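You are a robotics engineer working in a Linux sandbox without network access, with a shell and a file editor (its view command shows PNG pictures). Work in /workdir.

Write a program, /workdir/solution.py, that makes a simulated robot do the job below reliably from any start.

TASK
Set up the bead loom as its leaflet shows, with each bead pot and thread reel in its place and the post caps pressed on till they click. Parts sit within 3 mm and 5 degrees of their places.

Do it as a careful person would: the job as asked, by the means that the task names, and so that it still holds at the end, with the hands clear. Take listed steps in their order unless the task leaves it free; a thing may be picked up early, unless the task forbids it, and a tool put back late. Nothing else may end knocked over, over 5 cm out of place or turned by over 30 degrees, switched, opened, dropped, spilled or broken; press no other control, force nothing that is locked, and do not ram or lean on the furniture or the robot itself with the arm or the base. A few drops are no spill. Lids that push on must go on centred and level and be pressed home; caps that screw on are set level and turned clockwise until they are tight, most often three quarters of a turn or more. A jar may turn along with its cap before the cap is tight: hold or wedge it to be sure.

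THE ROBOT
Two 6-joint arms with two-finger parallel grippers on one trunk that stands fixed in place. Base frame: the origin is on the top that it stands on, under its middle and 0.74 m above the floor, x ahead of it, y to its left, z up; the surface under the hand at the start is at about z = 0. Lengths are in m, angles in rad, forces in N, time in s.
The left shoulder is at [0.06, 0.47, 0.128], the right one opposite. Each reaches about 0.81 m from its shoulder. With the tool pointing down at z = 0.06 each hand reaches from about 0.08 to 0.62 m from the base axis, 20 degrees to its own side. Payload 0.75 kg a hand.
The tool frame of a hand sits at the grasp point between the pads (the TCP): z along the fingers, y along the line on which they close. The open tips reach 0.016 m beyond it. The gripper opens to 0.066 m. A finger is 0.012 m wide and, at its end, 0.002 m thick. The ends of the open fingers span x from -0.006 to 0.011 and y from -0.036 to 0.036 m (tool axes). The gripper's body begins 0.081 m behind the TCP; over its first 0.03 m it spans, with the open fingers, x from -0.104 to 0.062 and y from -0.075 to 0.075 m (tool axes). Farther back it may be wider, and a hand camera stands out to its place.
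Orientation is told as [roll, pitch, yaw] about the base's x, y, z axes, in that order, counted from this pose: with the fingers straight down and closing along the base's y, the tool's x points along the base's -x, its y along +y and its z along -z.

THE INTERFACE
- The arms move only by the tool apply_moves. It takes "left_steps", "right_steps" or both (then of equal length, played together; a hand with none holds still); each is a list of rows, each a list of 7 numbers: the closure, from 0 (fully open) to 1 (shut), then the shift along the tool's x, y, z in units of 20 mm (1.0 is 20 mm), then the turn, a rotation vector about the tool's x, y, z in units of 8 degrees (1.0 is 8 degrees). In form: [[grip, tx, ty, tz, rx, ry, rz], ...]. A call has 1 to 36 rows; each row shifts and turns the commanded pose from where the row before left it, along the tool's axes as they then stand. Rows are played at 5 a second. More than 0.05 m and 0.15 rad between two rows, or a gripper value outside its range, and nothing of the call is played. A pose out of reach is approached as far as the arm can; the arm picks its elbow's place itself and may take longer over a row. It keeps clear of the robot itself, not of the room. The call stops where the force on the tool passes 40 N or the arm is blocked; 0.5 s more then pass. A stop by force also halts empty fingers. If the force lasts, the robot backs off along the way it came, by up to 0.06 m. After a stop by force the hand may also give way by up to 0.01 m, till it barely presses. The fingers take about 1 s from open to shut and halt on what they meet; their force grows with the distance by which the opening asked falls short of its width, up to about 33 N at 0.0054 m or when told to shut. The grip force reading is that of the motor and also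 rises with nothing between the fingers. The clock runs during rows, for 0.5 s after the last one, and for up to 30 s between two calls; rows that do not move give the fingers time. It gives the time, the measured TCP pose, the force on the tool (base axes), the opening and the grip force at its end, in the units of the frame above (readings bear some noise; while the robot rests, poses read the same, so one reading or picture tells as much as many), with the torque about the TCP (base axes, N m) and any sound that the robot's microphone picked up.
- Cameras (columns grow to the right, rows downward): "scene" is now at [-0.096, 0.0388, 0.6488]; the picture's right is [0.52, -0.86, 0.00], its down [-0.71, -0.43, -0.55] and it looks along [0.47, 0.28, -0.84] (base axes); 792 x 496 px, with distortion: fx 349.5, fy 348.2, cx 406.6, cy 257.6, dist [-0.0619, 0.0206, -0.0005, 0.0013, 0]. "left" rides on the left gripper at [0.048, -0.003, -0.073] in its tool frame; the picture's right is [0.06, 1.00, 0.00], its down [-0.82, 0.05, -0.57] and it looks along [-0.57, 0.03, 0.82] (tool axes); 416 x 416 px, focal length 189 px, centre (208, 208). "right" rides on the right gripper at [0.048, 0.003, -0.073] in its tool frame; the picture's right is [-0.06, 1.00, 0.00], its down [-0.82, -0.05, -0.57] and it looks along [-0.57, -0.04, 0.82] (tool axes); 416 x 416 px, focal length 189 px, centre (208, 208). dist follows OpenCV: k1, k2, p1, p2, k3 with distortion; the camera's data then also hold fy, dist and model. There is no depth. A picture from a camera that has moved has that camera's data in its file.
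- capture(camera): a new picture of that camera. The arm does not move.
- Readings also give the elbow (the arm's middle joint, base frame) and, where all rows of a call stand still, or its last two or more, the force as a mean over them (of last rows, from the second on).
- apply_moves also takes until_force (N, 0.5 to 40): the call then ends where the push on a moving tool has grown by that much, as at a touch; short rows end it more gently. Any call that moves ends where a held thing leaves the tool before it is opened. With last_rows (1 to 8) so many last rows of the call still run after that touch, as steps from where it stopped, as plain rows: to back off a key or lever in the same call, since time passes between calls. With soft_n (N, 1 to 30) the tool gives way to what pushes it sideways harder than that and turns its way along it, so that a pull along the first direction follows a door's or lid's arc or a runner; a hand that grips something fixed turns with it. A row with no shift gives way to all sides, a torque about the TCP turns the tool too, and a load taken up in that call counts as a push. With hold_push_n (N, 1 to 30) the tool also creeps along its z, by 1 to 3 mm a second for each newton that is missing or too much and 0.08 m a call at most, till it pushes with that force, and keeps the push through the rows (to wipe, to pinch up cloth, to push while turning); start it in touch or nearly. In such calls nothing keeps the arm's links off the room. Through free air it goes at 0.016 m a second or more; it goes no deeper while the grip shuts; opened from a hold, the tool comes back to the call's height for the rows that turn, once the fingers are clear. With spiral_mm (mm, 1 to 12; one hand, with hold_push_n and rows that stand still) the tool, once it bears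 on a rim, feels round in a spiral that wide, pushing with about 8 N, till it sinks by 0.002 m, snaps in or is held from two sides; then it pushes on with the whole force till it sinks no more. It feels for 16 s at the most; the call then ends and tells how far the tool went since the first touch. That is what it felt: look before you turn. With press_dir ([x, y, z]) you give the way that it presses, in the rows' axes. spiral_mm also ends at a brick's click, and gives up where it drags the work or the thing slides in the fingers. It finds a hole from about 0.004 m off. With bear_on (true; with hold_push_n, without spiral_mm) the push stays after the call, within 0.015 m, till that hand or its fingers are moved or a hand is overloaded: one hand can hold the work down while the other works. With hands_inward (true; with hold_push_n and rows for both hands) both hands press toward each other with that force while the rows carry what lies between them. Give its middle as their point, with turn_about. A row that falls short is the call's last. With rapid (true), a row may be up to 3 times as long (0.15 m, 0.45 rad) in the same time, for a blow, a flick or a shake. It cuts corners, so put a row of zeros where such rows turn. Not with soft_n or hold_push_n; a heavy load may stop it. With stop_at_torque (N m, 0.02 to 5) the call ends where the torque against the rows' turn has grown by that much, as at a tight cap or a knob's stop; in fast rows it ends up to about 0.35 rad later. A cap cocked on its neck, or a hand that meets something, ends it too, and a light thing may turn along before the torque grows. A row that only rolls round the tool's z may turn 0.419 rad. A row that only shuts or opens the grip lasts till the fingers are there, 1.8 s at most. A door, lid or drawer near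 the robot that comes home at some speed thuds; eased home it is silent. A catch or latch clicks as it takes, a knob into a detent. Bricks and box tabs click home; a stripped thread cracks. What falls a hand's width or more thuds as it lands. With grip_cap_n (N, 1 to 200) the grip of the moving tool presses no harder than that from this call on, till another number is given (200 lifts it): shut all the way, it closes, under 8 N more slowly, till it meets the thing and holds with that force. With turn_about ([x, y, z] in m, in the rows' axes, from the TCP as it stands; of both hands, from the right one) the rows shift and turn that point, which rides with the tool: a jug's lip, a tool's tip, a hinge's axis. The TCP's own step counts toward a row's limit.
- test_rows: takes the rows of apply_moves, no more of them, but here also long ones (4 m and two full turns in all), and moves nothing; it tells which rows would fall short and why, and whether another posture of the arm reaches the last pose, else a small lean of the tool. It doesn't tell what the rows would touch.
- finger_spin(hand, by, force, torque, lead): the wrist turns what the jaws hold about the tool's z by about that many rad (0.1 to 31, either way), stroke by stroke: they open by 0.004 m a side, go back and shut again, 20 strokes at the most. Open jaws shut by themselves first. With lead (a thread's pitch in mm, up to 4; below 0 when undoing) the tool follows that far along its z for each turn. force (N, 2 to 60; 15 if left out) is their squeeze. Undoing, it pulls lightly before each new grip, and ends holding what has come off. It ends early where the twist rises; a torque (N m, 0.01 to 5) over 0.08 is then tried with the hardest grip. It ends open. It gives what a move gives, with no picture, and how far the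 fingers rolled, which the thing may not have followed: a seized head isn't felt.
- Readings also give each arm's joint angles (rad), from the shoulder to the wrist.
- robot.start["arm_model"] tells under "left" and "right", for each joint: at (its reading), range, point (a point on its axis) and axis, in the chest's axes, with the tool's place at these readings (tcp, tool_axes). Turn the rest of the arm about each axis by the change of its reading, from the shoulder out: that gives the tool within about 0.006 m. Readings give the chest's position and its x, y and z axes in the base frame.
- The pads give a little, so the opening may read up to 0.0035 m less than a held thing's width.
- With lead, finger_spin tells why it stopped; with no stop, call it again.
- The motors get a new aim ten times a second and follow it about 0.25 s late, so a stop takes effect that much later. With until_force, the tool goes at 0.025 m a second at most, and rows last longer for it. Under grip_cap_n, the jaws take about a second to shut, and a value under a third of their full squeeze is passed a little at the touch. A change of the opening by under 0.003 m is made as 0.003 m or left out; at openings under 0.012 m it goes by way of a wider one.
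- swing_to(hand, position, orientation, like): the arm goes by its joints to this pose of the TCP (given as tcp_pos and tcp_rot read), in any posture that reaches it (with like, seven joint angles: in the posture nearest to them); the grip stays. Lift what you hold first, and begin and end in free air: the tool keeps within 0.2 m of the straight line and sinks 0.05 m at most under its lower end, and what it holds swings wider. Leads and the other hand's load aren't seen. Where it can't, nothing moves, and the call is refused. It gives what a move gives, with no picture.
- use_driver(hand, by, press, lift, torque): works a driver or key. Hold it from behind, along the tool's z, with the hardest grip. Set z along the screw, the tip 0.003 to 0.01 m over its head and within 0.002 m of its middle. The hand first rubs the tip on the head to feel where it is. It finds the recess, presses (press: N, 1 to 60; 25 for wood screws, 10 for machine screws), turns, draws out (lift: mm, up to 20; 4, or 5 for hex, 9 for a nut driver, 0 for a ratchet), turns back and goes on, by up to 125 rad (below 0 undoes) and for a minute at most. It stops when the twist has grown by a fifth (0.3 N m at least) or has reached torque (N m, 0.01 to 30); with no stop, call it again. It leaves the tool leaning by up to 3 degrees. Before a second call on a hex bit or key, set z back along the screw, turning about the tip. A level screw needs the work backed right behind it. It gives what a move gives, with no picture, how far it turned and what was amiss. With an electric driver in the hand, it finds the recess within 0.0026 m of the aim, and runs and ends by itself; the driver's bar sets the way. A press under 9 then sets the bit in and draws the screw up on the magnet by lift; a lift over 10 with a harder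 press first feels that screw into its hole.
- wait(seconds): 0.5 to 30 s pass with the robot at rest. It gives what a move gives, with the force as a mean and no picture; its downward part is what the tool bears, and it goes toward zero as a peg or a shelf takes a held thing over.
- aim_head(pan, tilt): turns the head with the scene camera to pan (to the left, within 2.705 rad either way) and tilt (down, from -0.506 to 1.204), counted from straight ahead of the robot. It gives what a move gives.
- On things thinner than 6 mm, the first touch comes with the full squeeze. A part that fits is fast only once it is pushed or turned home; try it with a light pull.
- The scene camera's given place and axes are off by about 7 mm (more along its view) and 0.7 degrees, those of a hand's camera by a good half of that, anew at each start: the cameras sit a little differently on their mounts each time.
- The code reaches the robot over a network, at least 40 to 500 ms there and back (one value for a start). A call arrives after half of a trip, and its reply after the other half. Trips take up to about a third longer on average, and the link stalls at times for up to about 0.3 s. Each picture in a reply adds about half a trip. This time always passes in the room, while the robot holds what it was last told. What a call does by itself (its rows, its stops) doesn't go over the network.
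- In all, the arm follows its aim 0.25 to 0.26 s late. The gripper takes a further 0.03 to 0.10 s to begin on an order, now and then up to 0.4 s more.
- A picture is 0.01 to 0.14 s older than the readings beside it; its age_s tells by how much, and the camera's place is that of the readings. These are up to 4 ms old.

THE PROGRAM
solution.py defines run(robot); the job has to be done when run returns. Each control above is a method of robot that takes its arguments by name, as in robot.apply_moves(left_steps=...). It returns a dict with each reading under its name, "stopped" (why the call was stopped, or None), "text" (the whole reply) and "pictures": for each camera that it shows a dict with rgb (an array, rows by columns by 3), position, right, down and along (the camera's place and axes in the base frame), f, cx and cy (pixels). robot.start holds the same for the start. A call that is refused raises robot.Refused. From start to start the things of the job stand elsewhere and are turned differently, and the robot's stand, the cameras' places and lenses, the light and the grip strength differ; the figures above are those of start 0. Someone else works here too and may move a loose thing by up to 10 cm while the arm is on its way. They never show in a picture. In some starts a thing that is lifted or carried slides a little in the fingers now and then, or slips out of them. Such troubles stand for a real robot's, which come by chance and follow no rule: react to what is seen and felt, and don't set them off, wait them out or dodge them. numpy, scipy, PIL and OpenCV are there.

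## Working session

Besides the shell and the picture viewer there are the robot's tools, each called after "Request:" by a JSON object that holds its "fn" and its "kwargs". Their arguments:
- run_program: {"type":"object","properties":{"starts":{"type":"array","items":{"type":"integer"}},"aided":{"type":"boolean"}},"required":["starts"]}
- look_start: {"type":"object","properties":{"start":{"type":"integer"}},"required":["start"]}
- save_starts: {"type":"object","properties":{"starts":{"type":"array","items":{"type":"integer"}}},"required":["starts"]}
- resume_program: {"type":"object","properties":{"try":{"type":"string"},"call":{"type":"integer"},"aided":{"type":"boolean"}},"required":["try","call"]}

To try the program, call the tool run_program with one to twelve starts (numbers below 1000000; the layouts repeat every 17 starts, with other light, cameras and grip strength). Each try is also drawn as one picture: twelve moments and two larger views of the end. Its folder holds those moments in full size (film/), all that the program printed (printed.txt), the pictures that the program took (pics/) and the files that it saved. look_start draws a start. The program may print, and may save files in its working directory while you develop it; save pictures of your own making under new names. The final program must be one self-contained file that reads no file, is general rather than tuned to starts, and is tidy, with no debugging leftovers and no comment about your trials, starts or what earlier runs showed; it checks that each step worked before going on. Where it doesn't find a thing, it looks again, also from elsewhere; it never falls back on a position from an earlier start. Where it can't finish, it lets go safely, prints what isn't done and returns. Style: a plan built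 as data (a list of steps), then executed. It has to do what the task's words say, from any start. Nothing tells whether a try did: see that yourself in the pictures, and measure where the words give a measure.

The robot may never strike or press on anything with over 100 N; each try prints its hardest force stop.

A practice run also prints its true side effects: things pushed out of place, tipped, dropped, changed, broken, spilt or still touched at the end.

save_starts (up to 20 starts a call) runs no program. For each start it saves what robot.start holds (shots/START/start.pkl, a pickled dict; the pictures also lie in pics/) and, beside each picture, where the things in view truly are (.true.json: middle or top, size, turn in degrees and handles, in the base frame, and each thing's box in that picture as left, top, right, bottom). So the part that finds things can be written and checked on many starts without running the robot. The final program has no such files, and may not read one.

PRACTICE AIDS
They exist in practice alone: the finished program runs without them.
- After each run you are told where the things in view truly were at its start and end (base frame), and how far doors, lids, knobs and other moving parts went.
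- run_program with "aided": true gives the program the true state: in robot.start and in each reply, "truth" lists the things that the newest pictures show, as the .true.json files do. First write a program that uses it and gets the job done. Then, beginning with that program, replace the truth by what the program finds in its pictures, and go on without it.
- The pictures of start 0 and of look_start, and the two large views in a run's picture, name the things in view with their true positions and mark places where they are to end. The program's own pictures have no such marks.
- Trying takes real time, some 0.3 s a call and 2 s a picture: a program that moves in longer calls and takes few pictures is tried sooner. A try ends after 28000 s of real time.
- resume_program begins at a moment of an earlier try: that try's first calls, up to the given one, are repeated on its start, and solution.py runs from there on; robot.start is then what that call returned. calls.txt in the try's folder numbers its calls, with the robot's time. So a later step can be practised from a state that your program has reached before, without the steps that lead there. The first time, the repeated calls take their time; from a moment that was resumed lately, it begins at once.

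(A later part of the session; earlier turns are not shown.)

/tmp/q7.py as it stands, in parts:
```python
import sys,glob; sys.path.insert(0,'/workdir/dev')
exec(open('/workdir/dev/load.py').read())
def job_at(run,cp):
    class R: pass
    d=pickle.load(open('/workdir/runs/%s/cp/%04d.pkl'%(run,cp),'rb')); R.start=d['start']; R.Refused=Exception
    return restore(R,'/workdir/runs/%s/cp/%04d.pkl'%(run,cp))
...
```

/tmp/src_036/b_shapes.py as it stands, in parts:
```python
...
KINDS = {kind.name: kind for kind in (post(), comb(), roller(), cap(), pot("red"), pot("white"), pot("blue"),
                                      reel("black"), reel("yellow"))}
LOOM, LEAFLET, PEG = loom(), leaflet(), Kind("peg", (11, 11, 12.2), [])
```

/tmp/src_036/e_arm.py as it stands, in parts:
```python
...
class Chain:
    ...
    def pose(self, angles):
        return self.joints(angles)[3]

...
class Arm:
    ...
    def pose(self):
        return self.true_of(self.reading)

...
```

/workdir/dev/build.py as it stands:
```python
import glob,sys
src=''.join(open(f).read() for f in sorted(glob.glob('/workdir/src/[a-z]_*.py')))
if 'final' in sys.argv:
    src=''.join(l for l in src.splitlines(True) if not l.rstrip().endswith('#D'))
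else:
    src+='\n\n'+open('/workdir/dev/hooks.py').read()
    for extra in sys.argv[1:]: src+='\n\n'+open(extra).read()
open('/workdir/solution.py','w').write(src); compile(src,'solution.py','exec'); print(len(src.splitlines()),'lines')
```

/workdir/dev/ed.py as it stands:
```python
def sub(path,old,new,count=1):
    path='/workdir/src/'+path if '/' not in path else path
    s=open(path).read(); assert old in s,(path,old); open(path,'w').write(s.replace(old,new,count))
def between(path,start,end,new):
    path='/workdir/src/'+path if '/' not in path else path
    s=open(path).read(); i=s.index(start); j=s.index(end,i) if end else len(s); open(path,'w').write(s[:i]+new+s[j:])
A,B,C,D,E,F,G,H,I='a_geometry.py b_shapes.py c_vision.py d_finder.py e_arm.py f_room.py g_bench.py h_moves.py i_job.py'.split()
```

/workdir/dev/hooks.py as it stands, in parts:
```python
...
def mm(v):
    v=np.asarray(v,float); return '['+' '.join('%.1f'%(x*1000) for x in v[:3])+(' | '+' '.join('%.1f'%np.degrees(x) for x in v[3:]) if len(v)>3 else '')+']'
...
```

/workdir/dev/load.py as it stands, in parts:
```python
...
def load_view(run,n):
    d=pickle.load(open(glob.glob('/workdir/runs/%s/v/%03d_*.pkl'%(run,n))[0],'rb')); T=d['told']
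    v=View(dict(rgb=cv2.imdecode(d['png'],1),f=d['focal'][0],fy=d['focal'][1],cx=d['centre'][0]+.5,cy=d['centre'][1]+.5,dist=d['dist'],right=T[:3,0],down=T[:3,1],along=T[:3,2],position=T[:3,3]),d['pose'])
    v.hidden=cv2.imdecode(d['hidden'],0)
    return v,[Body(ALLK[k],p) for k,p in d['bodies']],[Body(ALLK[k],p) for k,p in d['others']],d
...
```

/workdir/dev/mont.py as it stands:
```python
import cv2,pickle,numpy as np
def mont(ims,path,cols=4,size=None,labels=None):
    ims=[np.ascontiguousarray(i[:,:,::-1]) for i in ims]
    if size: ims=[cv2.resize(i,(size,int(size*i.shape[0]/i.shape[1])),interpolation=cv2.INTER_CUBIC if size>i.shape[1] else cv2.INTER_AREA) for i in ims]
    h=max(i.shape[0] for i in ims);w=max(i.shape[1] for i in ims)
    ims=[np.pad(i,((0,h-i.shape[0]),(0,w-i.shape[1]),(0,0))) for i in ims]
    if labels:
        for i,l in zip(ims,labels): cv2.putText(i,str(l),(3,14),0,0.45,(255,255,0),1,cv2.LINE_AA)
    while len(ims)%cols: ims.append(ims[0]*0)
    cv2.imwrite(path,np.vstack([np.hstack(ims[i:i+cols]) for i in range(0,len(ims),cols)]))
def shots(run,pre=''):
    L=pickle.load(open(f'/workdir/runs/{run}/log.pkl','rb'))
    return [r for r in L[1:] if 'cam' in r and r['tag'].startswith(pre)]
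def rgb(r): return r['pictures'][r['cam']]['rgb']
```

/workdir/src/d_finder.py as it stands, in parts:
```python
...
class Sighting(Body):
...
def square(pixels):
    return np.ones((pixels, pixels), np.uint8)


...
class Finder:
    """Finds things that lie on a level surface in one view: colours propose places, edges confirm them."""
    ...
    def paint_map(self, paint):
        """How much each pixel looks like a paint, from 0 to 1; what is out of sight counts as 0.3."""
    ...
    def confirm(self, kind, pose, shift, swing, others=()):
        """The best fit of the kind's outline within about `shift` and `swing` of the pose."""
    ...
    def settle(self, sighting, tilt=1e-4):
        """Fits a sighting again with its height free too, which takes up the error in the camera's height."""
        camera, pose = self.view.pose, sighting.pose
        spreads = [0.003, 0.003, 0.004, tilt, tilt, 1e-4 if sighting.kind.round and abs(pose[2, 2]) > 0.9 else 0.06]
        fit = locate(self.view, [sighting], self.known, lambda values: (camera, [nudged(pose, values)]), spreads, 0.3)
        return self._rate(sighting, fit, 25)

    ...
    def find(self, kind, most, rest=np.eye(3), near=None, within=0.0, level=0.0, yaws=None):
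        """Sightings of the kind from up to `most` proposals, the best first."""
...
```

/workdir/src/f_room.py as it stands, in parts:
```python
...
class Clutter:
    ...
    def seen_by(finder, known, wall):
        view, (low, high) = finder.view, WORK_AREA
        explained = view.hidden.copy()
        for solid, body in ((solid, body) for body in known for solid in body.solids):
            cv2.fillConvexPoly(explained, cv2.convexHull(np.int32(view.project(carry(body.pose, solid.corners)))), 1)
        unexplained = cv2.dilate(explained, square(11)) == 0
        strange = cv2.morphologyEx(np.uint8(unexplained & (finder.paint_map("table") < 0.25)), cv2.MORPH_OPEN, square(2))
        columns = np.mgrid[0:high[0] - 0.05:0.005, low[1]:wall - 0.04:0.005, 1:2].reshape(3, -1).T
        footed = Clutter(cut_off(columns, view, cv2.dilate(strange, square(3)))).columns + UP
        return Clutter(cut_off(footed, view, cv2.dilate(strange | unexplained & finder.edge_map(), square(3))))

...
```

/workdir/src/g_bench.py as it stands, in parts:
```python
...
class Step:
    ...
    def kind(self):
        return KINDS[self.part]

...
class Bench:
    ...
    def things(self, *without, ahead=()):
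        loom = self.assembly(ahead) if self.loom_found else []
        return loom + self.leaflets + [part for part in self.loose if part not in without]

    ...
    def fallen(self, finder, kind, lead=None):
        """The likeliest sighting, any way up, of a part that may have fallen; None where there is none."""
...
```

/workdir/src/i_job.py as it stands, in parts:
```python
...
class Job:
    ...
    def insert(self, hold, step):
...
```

```bash
cd /workdir; cat src/g_bench.py; grep -n "def find_fallen" -A45 src/d_finder.py
```

```text
# ---------------------------------------------------------------- the table as a whole

HEAD_VIEWS = [(0.25, 1.1), (-0.3, 1.15), (0.7, 1.1)]       # pan and tilt
LEAST_SUPPORT = 0.43        # the share of the loom's outline that a view has to bear out
CELLS = np.mgrid[0:0.6:0.02, -0.4:0.62:0.02, 0.025:0.03].reshape(3, -1).T       # places where a lost part may be


@dataclass(eq=False)
class Step:
    """Puts a part in its place; lengths are in mm."""
    part: str
    place: tuple            # its middle, from the middle of the board's top
    depth: float            # how far it goes in
    drop: float = 4         # from how far above its place it slides home by itself
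    clicks: bool = False

    @property
    def kind(self):
        return KINDS[self.part]

    def __str__(self):
        return f"{self.part} at {self.place[0]}, {self.place[1]} mm"


def overlap(body, other, gap=0.0):
    """Whether two things' footprints come closer than the gap."""
    if length(body.at[:2] - other.at[:2]) > length(body.kind.half) + length(other.kind.half) + gap:
        return False
    corners = (np.vstack([carry(thing.pose, solid.corners) for solid in thing.solids]) for thing in (body, other))
    outlines = [cv2.convexHull(np.float32(points[:, :2] / MM))[:, 0] for points in corners]
    sides = np.vstack([np.roll(outline, 1, 0) - outline for outline in outlines])
    mine, theirs = (outline @ unit(sides[:, ::-1] * [1, -1]).T for outline in outlines)
    return np.maximum(mine.min(0) - theirs.max(0), theirs.min(0) - mine.max(0)).max() * MM < gap


class Bench:
    """What is known of the loom, the parts on it, the loose parts and the other things on the table."""

    def __init__(self, robot, plan):
        self.robot, self.plan, self.calibration = robot, plan, Calibration()
        self.arms = [Arm(robot, side, self.calibration) for side in SIDES]
        self.done, self.loose, self.leaflets, self.doubted = [], [], [], []
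        self.head, self.loom_found, self.load, self.clutter = None, False, None, Clutter()
        self.suspects = []                      # done steps whose parts may have left their places
        self.upset = {}                         # for each kind that may have fallen, about where
        self.tumbled = set()                    # the kinds of which one has been found fallen
        self.chances = np.ones(len(CELLS))      # how well each cell may still hide a part

    def goal(self, step):
        return self.calibration.loom_pose() @ frame(None, (step.place + BOARD_TOP * UP) * MM)

    def assembly(self, ahead=()):
        """The loom with the parts that are on it, and those of the steps `ahead`."""
        steps = dict.fromkeys([*self.done, *ahead])
        return [Body(LOOM, self.calibration.loom_pose())] + [Body(step.kind, self.goal(step)) for step in steps]

    def things(self, *without, ahead=()):
        loom = self.assembly(ahead) if self.loom_found else []
        return loom + self.leaflets + [part for part in self.loose if part not in without]

    def obstacles(self, *without, ahead=()):
        blocks = [block for thing in self.things(*without, ahead=ahead) for block in Block.around(thing)]
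        return Obstacles(fixed_blocks(self.arms) + self.clutter.blocks + blocks)

    def is_free(self, body, without=None, gap=-0.004):
        return not any(overlap(body, thing, gap) for thing in self.things(without))

    def can_lie(self, body):
        """Whether the body would rest on the table or on something, without reaching into anything."""
        obstacles = Obstacles([block for thing in self.things() for block in Block.around(thing)])
        borne = body.at[2] - body.rise < 0.01 or obstacles.gaps(body.filling(1)).min() < 0.007
        return borne and obstacles.gaps(body.filling(0.6)).min() > -0.002

    def has_room_for_loom(self):
        """Whether the loom, where it is taken to be, is clear of everything but the loose parts."""
        loom = self.assembly()[0]
        board = carry(loom.pose, np.mgrid[-1:1:21j, -1:1:9j, 0:1].reshape(3, -1).T * LOOM.half)
        leaflets = [block for leaflet in self.leaflets for block in Block.around(leaflet)]
        blocks = fixed_blocks(self.arms) + self.clutter.blocks + leaflets
        return Obstacles(blocks).gaps(board).min() > -0.005

    def learn_loom(self, view, camera, others=()):
        """Fits the loom and the parts on it to a view, and gives the fit's support, or 0 if the loom is not there.

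        `camera` tells the view's pose under the calibration."""
        calibration, before = self.calibration, self.calibration.belief
        fits = [(LEAST_SUPPORT, before)]
        for slack in (0, 0.003, 0.008):
            calibration.belief = before
            calibration.loosen("loom", [slack, slack, 5 * slack])
            support = calibration.learn(view, self.assembly(), [*self.loose, *others],
                                        lambda: (camera(), calibration.loom_pose()))
            fits.append((support - 8 * slack, calibration.belief))
            if support > 0.66:
                break
        self.last_support = [round(fit[0], 2) for fit in fits[1:]]  #D
        support, calibration.belief = max(fits, key=lambda fit: fit[0])
        view.pose = camera()
        return support * (support > LEAST_SUPPORT)

    def learn_arm(self, arm, looks):
        """Takes an arm's first looks at the loom in, in the order that fits best, since an early misfit would stick."""
        calibration, before, outcomes = self.calibration, self.calibration.belief, []
        for first in range(len(looks)):
            calibration.belief, support = before, 0
            for view, tool in looks[first:] + looks[:first]:
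                support += self.learn_loom(view, lambda: tool() @ arm.mount)
                calibration.fade((arm.side, "flex"), 0.5)
            outcomes.append((support, calibration.belief))
        log("calibrated", arm.side, [round(float(outcome[0]), 2) for outcome in outcomes]); self.outcomes = outcomes  #D
        support, calibration.belief = max(outcomes, key=lambda outcome: outcome[0])
        if not support:
            raise Setback(f"the {arm.side} hand does not see the loom")

    # ------------------------------------------------------------ from the head

    def head_view(self, aim):
        if aim != self.head:
            self.robot.aim_head(pan=aim[0], tilt=aim[1])
            self.head = aim
        view = View(self.robot.capture(camera="scene")["pictures"]["scene"])

        def camera():
            return view.told_pose @ nudged(np.eye(4), self.calibration["scene"])
        view.pose = camera()
        mask_robot(view, self.arms)
        self.loom_found = self.loom_found and self.learn_loom(view, camera) > 0
        if not self.loom_found:
            loom = Finder(view).find_loom()
            if loom.support > 0.4:
                self.calibration.fade("loom", 0)
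                self.calibration["loom"][:] = *loom.at[:2], yaw_of(loom.pose)
                self.loom_found = self.learn_loom(view, camera) > 0
        return view

    def trust_in(self, sighting):
        doubts = sum(doubt.kind is sighting.kind and length(doubt.at - sighting.at) < 0.015 for doubt in self.doubted)
        return sighting.merit * 0.8 ** doubts

    def missing(self):
        """The kinds of the parts whose places are not known, one entry for each part."""
        wanted = [step.kind for step in self.plan if step not in self.done]
        for part in self.loose + [self.load] * bool(self.load):
            wanted.remove(part.kind)
        return wanted

    def admit(self, part):
        if part.kind in self.missing() and (part.askew or self.is_free(part)):
            self.loose.append(part)

    def gather(self, finder, earlier=()):
        """Takes the likeliest sightings for the missing parts; one that may have fallen needs a closer look."""
        wanted = self.missing()
        sightings = [sighting for kind in dict.fromkeys(wanted)
                     for sighting in finder.find(kind, 2 * wanted.count(kind) + 3)]
        for sighting in sorted(sightings, key=self.trust_in, reverse=True):
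            stood = any(part.kind is sighting.kind and not part.askew and length(part.at - sighting.at) < 0.02
                        for part in earlier)
            if self.trust_in(sighting) > 0.4 and (stood or sighting.kind not in self.upset):
                self.admit(sighting)

    def in_sight(self, view):
        """Which of the cells a view shows."""
        offsets = CELLS - view.pose[:3, 3]
        shown = view.shows(view.project(CELLS), 20) & (offsets @ view.pose[:3, 2] > 0.05)
        reach = cast_rays(view, unit(offsets[shown]), self.things())[0]
        shown[shown] = reach > np.linalg.norm(offsets[shown], axis=1) - 0.01
        return shown

    def gaps_in_assembly(self, view):
        """The done steps whose parts a view should show and does not."""
        assembly = self.assembly()
        poses = [body.pose for body in assembly]
        fit = refine(view, assembly, self.loose, lambda values: (view.pose, poses), [0.0], [1.0], (2,))
        return list(itertools.compress(self.done, ((fit.support < 0.35) & (fit.seen > 15))[1:]))

    def survey(self):
        """Finds the loom, the leaflets and the loose parts afresh, turning the head while any are missing."""
        earlier, first = self.loose, None
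        self.loose, self.chances = [part for part in earlier if part.askew], np.ones(len(CELLS))
        for aim in HEAD_VIEWS:
            view = self.head_view(aim)
            if self.loom_found:
                finder = Finder(view, self.assembly() + [part for part in self.loose if part.askew])
                if not first:
                    first, self.suspects = finder, self.gaps_in_assembly(view)
                if not self.done and finder is first:
                    self.arms[0].wall = self.arms[1].wall = find_wall(finder) or self.arms[0].wall
                    log("wall %.3f" % self.arms[0].wall)  #D
                for leaflet in [] if self.leaflets else finder.find_leaflets():
                    self.leaflets += [leaflet] * self.is_free(leaflet)
                self.gather(finder, earlier)
                columns = view.project(CELLS[:, None] - np.outer([0.005, 0.012, 0.02], UP))
                bare = finder.likeness("table", columns).min(1) > 0.5
                self.chances[bare & self.in_sight(view)] *= 0.3
                log_survey(self, view, self.missing())  #D
                if not self.missing():
                    break
        for part in earlier:
            if part not in self.doubted + self.loose:
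                self.admit(part)
        if not self.loom_found:
            raise Setback("the loom is not in sight")
        self.clutter = Clutter.seen_by(first, self.things(), self.arms[0].wall)

    # ------------------------------------------------------------ from a hand

    def finder_for(self, arm, *without):
        """Looks from the hand, and brings the loom's pose up to date if enough of it is in the view."""
        (view, tool), loom = arm.look(), self.assembly()[0]
        in_view = Outline(view, [loom], self.things()[1:]).strength.sum() > 120
        if in_view and not self.learn_loom(view, lambda: tool() @ arm.mount):
            log_view("loom", view, self.assembly(), self.loose, "not seen while spotting")  #D
            if length(loom.at - view.pose[:3, 3]) < 0.36:
                raise Setback("the loom is not where it was")
        return Finder(view, [thing for thing in self.things(*without) if thing.kind is not LEAFLET])

    def doubt(self, part):
        """Notes that a loose part is not where it was taken to be."""
        self.doubted.append(part)
        if part.askew:
            self.loose.remove(part)
            self.upset[part.kind] = part.at

    def spot(self, arm, part, shift):
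        """Looks from the hand for a loose part that should be within about `shift` of where it was last seen."""
        kind, finder, stands = part.kind, self.finder_for(arm, part), abs(part.pose[2, 2]) > 0.9
        swing = 0 if kind.round and stands else min(1.5 * shift / length(kind.half), 0.8)
        angles = (0, np.pi / 2) if stands and kind.shape in ("post", "cap") else (0,)
        guesses = [spun(part.pose, angle) for angle in angles]
        found = [finder.settle(finder.confirm(kind, pose, shift, swing)) for pose in guesses]
        if max(sighting.merit for sighting in found) < 0.5 and not part.askew:
            nearby = finder.find(kind, 4, near=part.at, within=0.13)
            found += [finder.settle(other) for other in nearby if self.is_free(other, part)]
        best = max(found, key=lambda sighting: (sighting.passable, overlap(sighting, part), sighting.merit))
        if kind in self.tumbled and kind.shape not in ("reel", "roller") and kind.name != "white pot":
            upended = finder.settle(Sighting(kind, best.pose @ frame(RESTS[3])))
            best = upended if upended.evidence > 1.05 * best.evidence + 4 else best
        log_view("spot", finder.view, [best], finder.known, "merit %.2f support %.2f moved %s" % (best.merit, best.support, mm(difference(best.pose, part.pose))))  #D
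        if not best.passable:
            self.doubt(part)
            raise Setback(f"the {kind.name} is not where it was")
        part.pose = best.pose

    def fallen(self, finder, kind, lead=None):
        """The likeliest sighting, any way up, of a part that may have fallen; None where there is none."""
        def is_new(sighting):
            rays = unit(sighting.filling(0.7) - finder.view.pose[:3, 3])
            return (cast_rays(finder.view, rays, self.loose + self.leaflets)[3] >= 0).mean() < 0.35
        found = [sighting for sighting in finder.find_fallen(kind, lead)
                 if sighting.passable and self.trust_in(sighting) > 0.3 and self.can_lie(sighting) and is_new(sighting)]
        best = max(found, key=lambda sighting: sighting.evidence, default=None)
        if best: log_view("fallen", finder.view, [best], finder.known, "merit %.2f support %.2f evidence %.0f tilt %.0f at %s" % (best.merit, best.support, best.evidence, np.degrees(lean_of(best.pose)), mm(best.at)))  #D
        return best if best and best.evidence > 7 else None

    def fit_load(self, view, tool):
        """Finds how the load sits in the fingers, which it may have slid in."""
        load, camera, pivot, others = self.load, view.pose, frame(None, GRIP_POINT), self.things()

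        def fit_from(start, spread):
            def in_hand(values):
                return pivot @ nudged(np.eye(4), start + values) @ inverse(pivot) @ load.pose
            fit = locate(view, [load.body(tool)], others, lambda values: (camera, [tool @ in_hand(values)]),
                         spread, 0.15)
            slide = length((start + fit.values) * [100, 0, 100, 0, 8, 0])
            return fit.support[0] - 0.06 * np.sqrt(slide), in_hand(fit.values)
        fits = [fit_from(np.zeros(6), [0.001, 0.0004, 0.0012, 0.006, 0.012, 0.006])]
        down, twists = unit(tool[2, :3] * [-1, 0, -1]), np.arange(-3, 4) * 0.12 if load.askew or load.jolted else [0]
        drops = np.arange(-14 if load.askew else -4, 17, 5) * MM
        for drop, twist in itertools.product(drops, twists) if fits[0][0] < 0.8 else ():
            fits.append(fit_from(np.r_[drop * down, 0, twist, 0], [0.002, 0.0004, 0.002, 0.01, 0.04, 0.01]))
        score, best = max(fits, key=lambda fit: fit[0])
        log("held first %.2f best %.2f change %s" % (fits[0][0], score, mm(difference(best, load.pose))))  #D
        if score > 0.3:
            load.pose = best

    def shows_in_place(self, view, step):
        """Whether a view shows the step's part in its place, rather than off it or not fully in."""
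        camera, goal, others = view.pose, self.goal(step), self.things()
        part = others.pop(1 + self.done.index(step))

        def fit_from(start):
            fit = locate(view, [part], others, lambda values: (camera, [nudged(goal, start + values)]),
                         [0.002] * 3 + [0.04] * 3, 0.15)
            return fit.support[0] * (fit.seen[0] > 30) - 0.12 * (start[2] > 0), start + fit.values
        heights = np.array([0, 0.5, 1]) * max(step.depth, 12) * MM
        support, off = max((fit_from(np.r_[0, 0, height, 0, 0, 0]) for height in heights), key=lambda fit: fit[0])
        log_view("check", view, [Body(step.kind, nudged(goal, off))], others, "%s support %.2f off %s" % (step, support, mm(off)))  #D
        return support > 0.5 and length(off[:3]) < 0.0025 and length(off[3:]) < np.radians(4)

    def reopen(self, step):
        """Counts the step's part as loose again, lying somehow on its place."""
        self.done.remove(step)
        self.loose.append(Body(step.kind, shifted(self.goal(step), 0.004 * UP), guessed=True))
183:    def find_fallen(self, kind, lead=None):
184-        """Sightings of the kind any way up, level or leaning, on the table or the loom; near the lead, if any."""
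185-        rough = [sighting for rest in kind.rests for level in (0, 0.022)
186-                 for sighting in self.find(kind, 3, rest, lead and lead.at, 0.05, level)]
187-        rough += [self.confirm(kind, lead.pose, 0.01, 0.2)] if lead else []
188-        return [self.settle(Sighting(kind, sighting.pose), tilt)
189-                for sighting in rough if sighting.merit > 0.2 for tilt in (1e-4, 0.15)]
190-
191-    def find_leaflets(self):
192-        """Sightings of leaflets, the best first; they may reach far out of the picture."""
193-        found = [self.confirm(LEAFLET, rough.pose @ upright(0, along), 0.06, 0.05)
194-                 for rough in self.find(LEAFLET, 5, yaws=[-0.15, 0, 0.15]) for along in np.linspace(-0.2, 0.2, 5)]
195-        return sorted((leaflet for leaflet in found if leaflet.support > 0.24), key=lambda leaflet: -leaflet.support)
196-
197-    def find_loom(self):
198-        """The loom's base, wherever it lies: its look from above proposes poses."""
199-        cell, (low, high) = 0.0025, WORK_AREA
200-        grid = np.moveaxis(np.mgrid[low[0] - 0.1:high[0]:cell, low[1]:high[1] + 0.1:cell], 0, -1)
201-        pixels = self.view.project(np.dstack([grid, np.full(grid.shape[:2], 2 * LOOM.half[2])])).astype(np.float32)
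202-        grey = np.log(self.view.rgb.astype(np.float32) + DARK_FLOOR) @ TO_TONES[0]
203-
204-        def detail(image):
205-            return np.clip(cv2.GaussianBlur(image, (0, 0), 1) - cv2.GaussianBlur(image, (0, 0), 4), -0.2, 0.2)
206-        above = detail(cv2.remap(grey, pixels, None, cv2.INTER_LINEAR, borderMode=cv2.BORDER_REPLICATE))
207-        proposals = []
208-        for yaw in np.radians(np.arange(0, 360, 3)):
209-            look = np.zeros((161, 161), np.float32)
210-            for prism in (prism for solid in LOOM.solids for prism in (solid, *solid.hollows)):
211-                corners = np.int32(16 * (80 + carry(upright(0, 0, 0, yaw), prism.corners)[:, 1::-1] / cell))
212-                cv2.fillConvexPoly(look, cv2.convexHull(corners), PAINTS[prism.paint or "pine"][0], shift=4)
213-            _, score, _, (column, row) = cv2.minMaxLoc(cv2.matchTemplate(above, detail(look), cv2.TM_CCORR))
214-            proposals.append((score, LOOM.standing(*grid[row + 80, column + 80], yaw)))
215-        proposals.sort(key=lambda proposal: -proposal[0])
216-        poses = [spun(pose, angle) for _, pose in proposals[:3] for angle in (0, np.pi)]
217-        return max((self.confirm(LOOM, pose, 0.008, 0.04) for pose in poses), key=lambda sighting: sighting.support)
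```

```bash
cd /workdir; python3 - <<'E'
import sys; sys.path.insert(0,'/workdir/dev')
from ed import *
sub(F,'''        strange = cv2.morphologyEx(np.uint8(unexplained & (finder.paint_map("table") < 0.25)), cv2.MORPH_OPEN, square(2))
''','''        strange = np.uint8(unexplained & (finder.paint_map("table") < 0.25))
        strange = cv2.morphologyEx(strange, cv2.MORPH_OPEN, square(2))
''')
E
cp -r src /tmp/src_038; cat /tmp/q7.py; ls runs/036_start133/ ; grep -n "FELL\|SETBACK\|fallen" runs/036_start133/log.txt | head -40; ls runs/036_start133/v | tail -70 | tr '\n' ' '; sed -n 120,182p src/d_finder.py
```

```text
import sys,glob; sys.path.insert(0,'/workdir/dev')
exec(open('/workdir/dev/load.py').read())
def job_at(run,cp):
    class R: pass
    d=pickle.load(open('/workdir/runs/%s/cp/%04d.pkl'%(run,cp),'rb')); R.start=d['start']; R.Refused=Exception
    return restore(R,'/workdir/runs/%s/cp/%04d.pkl'%(run,cp))
def why(job,part,n=12):
    b=job.bench; P=job.planner
    groups={'fixed':fixed_blocks(b.arms),'clutter':b.clutter.blocks,'things':[k for t in b.things(part) for k in Block.around(t)]}
    for label,ob in (('all',b.obstacles(part)),('no clutter',Obstacles(groups['fixed']+groups['things']))):
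        hs=sorted((h for h in P.holds(part.kind,part.pose,ob,True) if h.arm),key=cost_of); print(label)
        for h in hs[:n]:
            out=[]
            for g,bl in groups.items():
                pts,extra=hand_points(round(min(h.grip.span(h.roll)+0.012,WIDEST)/MM)); W=carry(h.tool,pts)
                gaps=[(Obstacles([k]).gaps(W,extra).min(),k) for k in bl]; gp,k=min(gaps,key=lambda x:x[0])
                out.append('%s %.1f@%s h%.0f'%(g,gp*1000,mm(k.pose[:3,3]),2000*k.half[2]))
            print('  %.1f %s w%.0f lean %.0f yaw %.0f'%(h.cost,h.arm.side,h.grip.width*1000,np.degrees(h.grip.lean),np.degrees(yaw_of(h.tool))),' '.join(out))
if __name__=='__main__':
    job=job_at('036_start135',740); b=job.bench; print([(p.kind.name,mm(p.at),np.degrees(yaw_of(p.pose)).round()) for p in b.loose]); why(job,b.loose[0],6)
    print([(mm(k.pose[:3,3]*[1,1,2])) for k in b.clutter.blocks if length(k.pose[:2,3]-b.loose[0].at[:2])<0.11])
calls.pkl
calls.txt
cp
film
film.png
log.txt
pics
printed.txt
solution.py
v
238: 446 c283 SETBACK the post has slipped out of the fingers
247: 461 c296 065_fallen merit 0.93 support 0.98 evidence 83 tilt 90 at [432.6 275.7 10.0] post err [0.6 0.7 -1.0] 0.2
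248: 465 c298 066_fallen merit 0.78 support 0.86 evidence 89 tilt 89 at [432.5 275.8 10.3] post err [0.5 0.8 -0.7] 0.4
500:1010 c610 SETBACK the cap has slipped out of the fingers
523:1076 c640 SETBACK no cap is in sight
532:1095 c652 140_fallen merit 0.54 support 0.61 evidence 5 tilt 0 at [262.9 70.3 30.2] cap err [-6.1 -12.7 -24.8] 1.4
537:1107 c656 143_fallen merit 0.39 support 0.46 evidence 1 tilt 90 at [258.9 71.0 36.6] cap err [-10.1 -12.0 -18.4] -64.8
548:1141 c668 SETBACK no cap is in sight
559:1162 c682 154_fallen merit 0.52 support 0.75 evidence 5 tilt 1 at [253.4 69.3 30.3] cap err [-15.6 -13.7 -24.7] 6.0
572:1199 c695 SETBACK no cap is in sight
587:1235 c714 168_fallen merit 0.33 support 0.90 evidence 5 tilt 90 at [208.7 54.2 16.8] cap err [-60.3 -28.8 -38.2] 7.8
596:1260 c723 SETBACK no cap is in sight
611:1296 c741 180_fallen merit 0.36 support 0.62 evidence 7 tilt 91 at [324.8 272.3 39.2] cap err [-12.2 -23.7 -43.8] -71.0
616:1310 c747 183_fallen merit 0.57 support 0.66 evidence 10 tilt 89 at [264.2 69.0 36.6] cap err [-4.8 -14.0 -18.4] -1.0
617:1314 c749 184_fallen merit 0.35 support 0.57 evidence 5 tilt 89 at [272.5 68.9 36.4] cap err [3.5 -14.1 -18.6] -2.7
622:1327 c754 SETBACK no cap is in sight
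653:1383 c780 210_fallen merit 0.48 support 0.64 evidence 9 tilt 90 at [268.7 69.4 38.8] cap err [-0.3 -13.6 -16.2] -21.5
654:1387 c782 211_fallen merit 0.36 support 0.54 evidence 3 tilt 90 at [282.6 72.1 36.7] cap err [13.6 -10.9 -18.3] 84.5
657:1392 c784 SETBACK no cap is in sight
680:1452 c811 SETBACK no cap is in sight
703:1514 c839 SETBACK no cap is in sight
714:1543 c854 240_fallen merit 0.36 support 0.92 evidence 12 tilt 0 at [195.2 41.3 8.0] cap err [-73.8 -41.7 -47.0] -78.6
727:1596 c871 SETBACK no cap is in sight
736:1613 c883 251_fallen merit 0.40 support 0.66 evidence 4 tilt 90 at [461.3 -342.4 16.9] cap err [192.3 -425.4 -38.1] -9.8
751:1661 c899 SETBACK no cap is in sight
768:1710 c920 267_fallen merit 0.33 support 0.63 evidence 3 tilt 90 at [211.2 90.6 16.8] cap err [-57.8 7.6 -38.2] 46.6
775:1732 c927 271_fallen merit 0.32 support 0.55 evidence 2 tilt 90 at [458.8 -332.9 14.6] cap err [189.8 -415.9 -40.4] -81.1
776:1732 c927 SETBACK no cap is in sight
253_survey.jpg 253_survey.pkl 254_survey.jpg 254_survey.pkl 255_survey.jpg 255_survey.pkl 256_survey.jpg 256_survey.pkl 257_survey.jpg 257_survey.pkl 258_survey.jpg 258_survey.pkl 259_survey.jpg 259_survey.pkl 260_survey.jpg 260_survey.pkl 261_survey.jpg 261_survey.pkl 262_survey.jpg 262_survey.pkl 263_survey.jpg 263_survey.pkl 264_survey.jpg 264_survey.pkl 265_survey.jpg 265_survey.pkl 266_survey.jpg 266_survey.pkl 267_fallen.jpg 267_fallen.pkl 268_survey.jpg 268_survey.pkl 269_survey.jpg 269_survey.pkl 270_survey.jpg 270_survey.pkl 271_fallen.jpg 271_fallen.pkl 272_loom.jpg 272_loom.pkl 273_check.jpg 273_check.pkl 274_check.jpg 274_check.pkl 275_check.jpg 275_check.pkl 276_check.jpg 276_check.pkl 277_loom.jpg 277_loom.pkl 278_check.jpg 278_check.pkl 279_check.jpg 279_check.pkl 280_check.jpg 280_check.pkl 281_check.jpg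 281_check.pkl 282_check.jpg 282_check.pkl 283_loom.jpg 283_loom.pkl 284_check.jpg 284_check.pkl 285_check.jpg 285_check.pkl 286_check.jpg 286_check.pkl 287_check.jpg 287_check.pkl             step = max(1.5 * pixel, reach / 6)
            trials = lattice(values, v0=(reach, step), v1=(reach, step), v2=(min(angle, swing), step / radius))
            values = trials[search(view, [body], others, model, trials, round(max(step / pixel / 1.5, 1))).argmax()]
        fit = refine(view, [body], others, model, values, [0.02, 0.02, 0.3 if swing else 1e-4], (3, 2, 1.5), values)
        return self._rate(body, fit, 15)

    def settle(self, sighting, tilt=1e-4):
        """Fits a sighting again with its height free too, which takes up the error in the camera's height."""
        camera, pose = self.view.pose, sighting.pose
        spreads = [0.003, 0.003, 0.004, tilt, tilt, 1e-4 if sighting.kind.round and abs(pose[2, 2]) > 0.9 else 0.06]
        fit = locate(self.view, [sighting], self.known, lambda values: (camera, [nudged(pose, values)]), spreads, 0.3)
        return self._rate(sighting, fit, 25)

    def _rate(self, sighting, fit, least):
        """Sets a sighting's scores; colours count only as far as known things leave it in sight."""
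        rays = unit(sighting.filling(0.8) - self.view.pose[:3, 3])
        alone, among = ((cast_rays(self.view, rays, [sighting, *others])[3] == 0).sum() for others in ([], self.known))
        sighting.support, sighting.seen = fit.support[0] * (fit.seen[0] > least), fit.seen[0]
        sighting.colour = self.colour_match(sighting, sighting.at[None])[0] * min(2 * among / max(alone, 1), 1)
        return sighting

    def _places(self, kind, rest, level, step, near, within):
        """Places on a grid, in view, where the picture has one of the kind's main colours."""
        view, height = self.view, kind.standing(0, 0, 0, rest)[2, 3]
        spots = np.mgrid[WORK_AREA[0, 0]:WORK_AREA[1, 0]:step, WORK_AREA[0, 1]:WORK_AREA[1, 1]:step].reshape(2, -1).T
        places = np.c_[spots, np.full(len(spots), level + height)]
        keep = view.shows(view.project(places)) & ((places - view.pose[:3, 3]) @ view.pose[:3, 2] > 0.03)
        places = places[keep if near is None else keep & (np.linalg.norm(spots - near[:2], axis=1) < within)]
        if not len(places):
            return places
        pixels = view.project(places[:, None] + np.vstack([np.eye(3), -np.eye(3)]) * [2 * step, 2 * step, 0.7 * height])
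        return places[np.max([self.likeness(solid.paint, pixels).max(1) for solid in kind.solids[:2]], 0) > 0.35]

    def find(self, kind, most, rest=np.eye(3), near=None, within=0.0, level=0.0, yaws=None):
        """Sightings of the kind from up to `most` proposals, the best first."""
        half, stands = np.abs(rest[:2]) @ kind.half, abs(rest[2, 2]) > 0.9
        period = 0 if kind.round and stands else kind.period if stands else 2 * np.pi
        swing = 0.7 * half.min() / length(half) if period else 0
        quarters = half.max() < 1.3 * half.min()
        turns = np.arange(0, period, np.pi / 2 if quarters else np.pi) if period and not yaws else [0]
        yaws = yaws or (np.linspace(0, period, int(np.ceil(period / swing)), endpoint=False) if period else [0.0])
        places = self._places(kind, rest, level, min(0.4 * half.min(), 0.012), near, within)
        rays = unit(places - self.view.pose[:3, 3])
        tiles = np.floor(rays[:, :2] / 0.2) @ [100, 1]
        scores = np.zeros((len(places), len(yaws)))
        for tile, (number, yaw) in itertools.product(np.unique(tiles), enumerate(yaws)):
            mine = places[tiles == tile]
            sample = Body(kind, kind.standing(*mine[:, :2].mean(0), yaw, rest, level))
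            scores[tiles == tile, number] = self.colour_match(sample, mine)
        found = []
        for thing in self.known:
            scores[(np.abs(carry(inverse(thing.pose), places)) < thing.kind.half).all(1)] = 0
        while len(found) < most and len(places) and scores.max() > 0.28:
            best, number = np.unravel_index(scores.argmax(), scores.shape)
            pose = kind.standing(*places[best, :2], yaws[number], rest, level)
            found.append(max((self.confirm(kind, spun(pose, angle), 0.8 * half.min(), 0.7 * swing) for angle in turns),
                             key=lambda sighting: sighting.merit))
            scores[np.linalg.norm(places - places[best], axis=1) < 1.2 * half.min()] = 0
            if found[-1].merit > 0.6:
                scores[(np.abs(carry(inverse(found[-1].pose), places)) < kind.half + half.min()).all(1)] = 0
                scores[cast_rays(self.view, rays, found[-1:])[3] == 0] = 0
        return sorted(found, key=lambda sighting: -sighting.merit)
```

```bash
cd /workdir; cat > /tmp/q9.py <<'E'
exec(open('/tmp/q7.py').read().split("if __name__")[0])
import os,time
run='036_start133'
cps=sorted(int(f[:4]) for f in os.listdir('/workdir/runs/%s/cp'%run)); print(cps[-25:])
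cp=[c for c in cps if c>=640][0]
job=job_at(run,cp); b=job.bench
print(b.upset, [p.kind.name for p in b.loose])
import inspect
def ff(levels):
    def find_fallen(self, kind, lead=None):
        rough = [sighting for rest in kind.rests for level in levels
                 for sighting in self.find(kind, 3, rest, lead and lead.at, 0.05, level)]
        rough += [self.confirm(kind, lead.pose, 0.01, 0.2)] if lead else []
        return [self.settle(Sighting(kind, sighting.pose), tilt)
                for sighting in rough if sighting.merit > 0.2 for tilt in (1e-4, 0.15)]
    return find_fallen
for n in range(124,146):
    f=glob.glob('/workdir/runs/%s/v/%03d_survey.pkl'%(run,n))
    if not f: continue
    v=load_view(run,n)
    view=v[0] if isinstance(v,tuple) else v
    if view.size[0]>500: continue
    out=[]
    for levels in ((0,0.022),(0,0.022,0.046)):
        Finder.find_fallen=ff(levels); t=time.time()
        fd=Finder(view,[thing for thing in b.things() if thing.kind is not LEAFLET])
        s=b.fallen(fd,KINDS['cap'])
        out.append((s and (mm(s.at),round(s.evidence),round(s.merit,2)),round(time.time()-t,1)))
    print(n,mm(view.pose[:3,3]),out)
E
grep -n "def load_view" -A14 dev/load.py; python3 /tmp/q9.py
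```

```text
33:def load_view(run,n):
34-    d=pickle.load(open(glob.glob('/workdir/runs/%s/v/%03d_*.pkl'%(run,n))[0],'rb')); T=d['told']
35-    v=View(dict(rgb=cv2.imdecode(d['png'],1),f=d['focal'][0],fy=d['focal'][1],cx=d['centre'][0]+.5,cy=d['centre'][1]+.5,dist=d['dist'],right=T[:3,0],down=T[:3,1],along=T[:3,2],position=T[:3,3]),d['pose'])
36-    v.hidden=cv2.imdecode(d['hidden'],0)
37-    return v,[Body(ALLK[k],p) for k,p in d['bodies']],[Body(ALLK[k],p) for k,p in d['others']],d
38-def views_of(run,tag): return [int(os.path.basename(f)[:3]) for f in sorted(glob.glob('/workdir/runs/%s/v/*_%s.pkl'%(run,tag)))]
[461, 471, 480, 492, 505, 514, 526, 535, 547, 560, 569, 581, 594, 606, 620, 648, 676, 703, 731, 762, 792, 819, 847, 879, 907]
{} []
128 [426.8 167.1 239.8] [(None, 2.0), (('[270.8 82.5 53.9]', 9, np.float64(0.47)), 3.1)]
129 [338.3 187.4 253.9] [(None, 2.0), (None, 3.0)]
130 [124.6 288.0 264.8] [(None, 1.9), (('[272.8 81.3 54.1]', 27, np.float64(0.7)), 3.1)]
131 [232.2 -36.0 264.3] [(None, 2.2), (('[273.4 84.3 52.3]', 24, np.float64(0.6)), 3.4)]
132 [385.1 266.6 254.3] [(None, 2.2), (None, 3.2)]
133 [327.4 -249.8 215.3] [(None, 1.7), (None, 2.5)]
134 [136.2 -424.1 239.5] [(None, 2.3), (None, 3.4)]
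135 [255.1 409.4 265.1] [(None, 1.7), (None, 2.7)]
139 [348.1 159.9 258.4] [(None, 2.2), (('[271.3 82.3 54.6]', 59, np.float64(0.68)), 3.5)]
141 [218.9 115.6 254.7] [(None, 2.1), (None, 3.2)]
142 [388.5 170.1 239.6] [(None, 2.5), (('[271.2 82.4 54.9]', 56, np.float64(0.62)), 4.1)]
144 [183.6 479.4 267.6] [(None, 1.9), (None, 3.1)]
145 [293.0 -16.7 236.3] [(None, 2.3), (('[271.3 83.2 54.9]', 48, np.float64(0.79)), 3.9)]
```

```bash
cd /workdir; python3 - <<'E'
import sys; sys.path.insert(0,'/workdir/dev')
from ed import *
sub(D,'''on the table or the loom; near the lead, if any."""
        rough = [sighting for rest in kind.rests for level in (0, 0.022)''','''on the table, board or pots; near any lead."""
        rough = [sighting for rest in kind.rests for level in (0, 0.022, 0.046)''')
E
python3 dev/build.py final; awk 'length>120' solution.py; python3 dev/build.py; python3 -c "import ast;ast.parse(open('/workdir/solution.py').read())"; rm -rf /tmp/src_038; cp -r src /tmp/src_038; df -h /workdir | tail -1
```

```text
2521 lines
2653 lines
/dev/vda        252G   14G   68G  17% /
```

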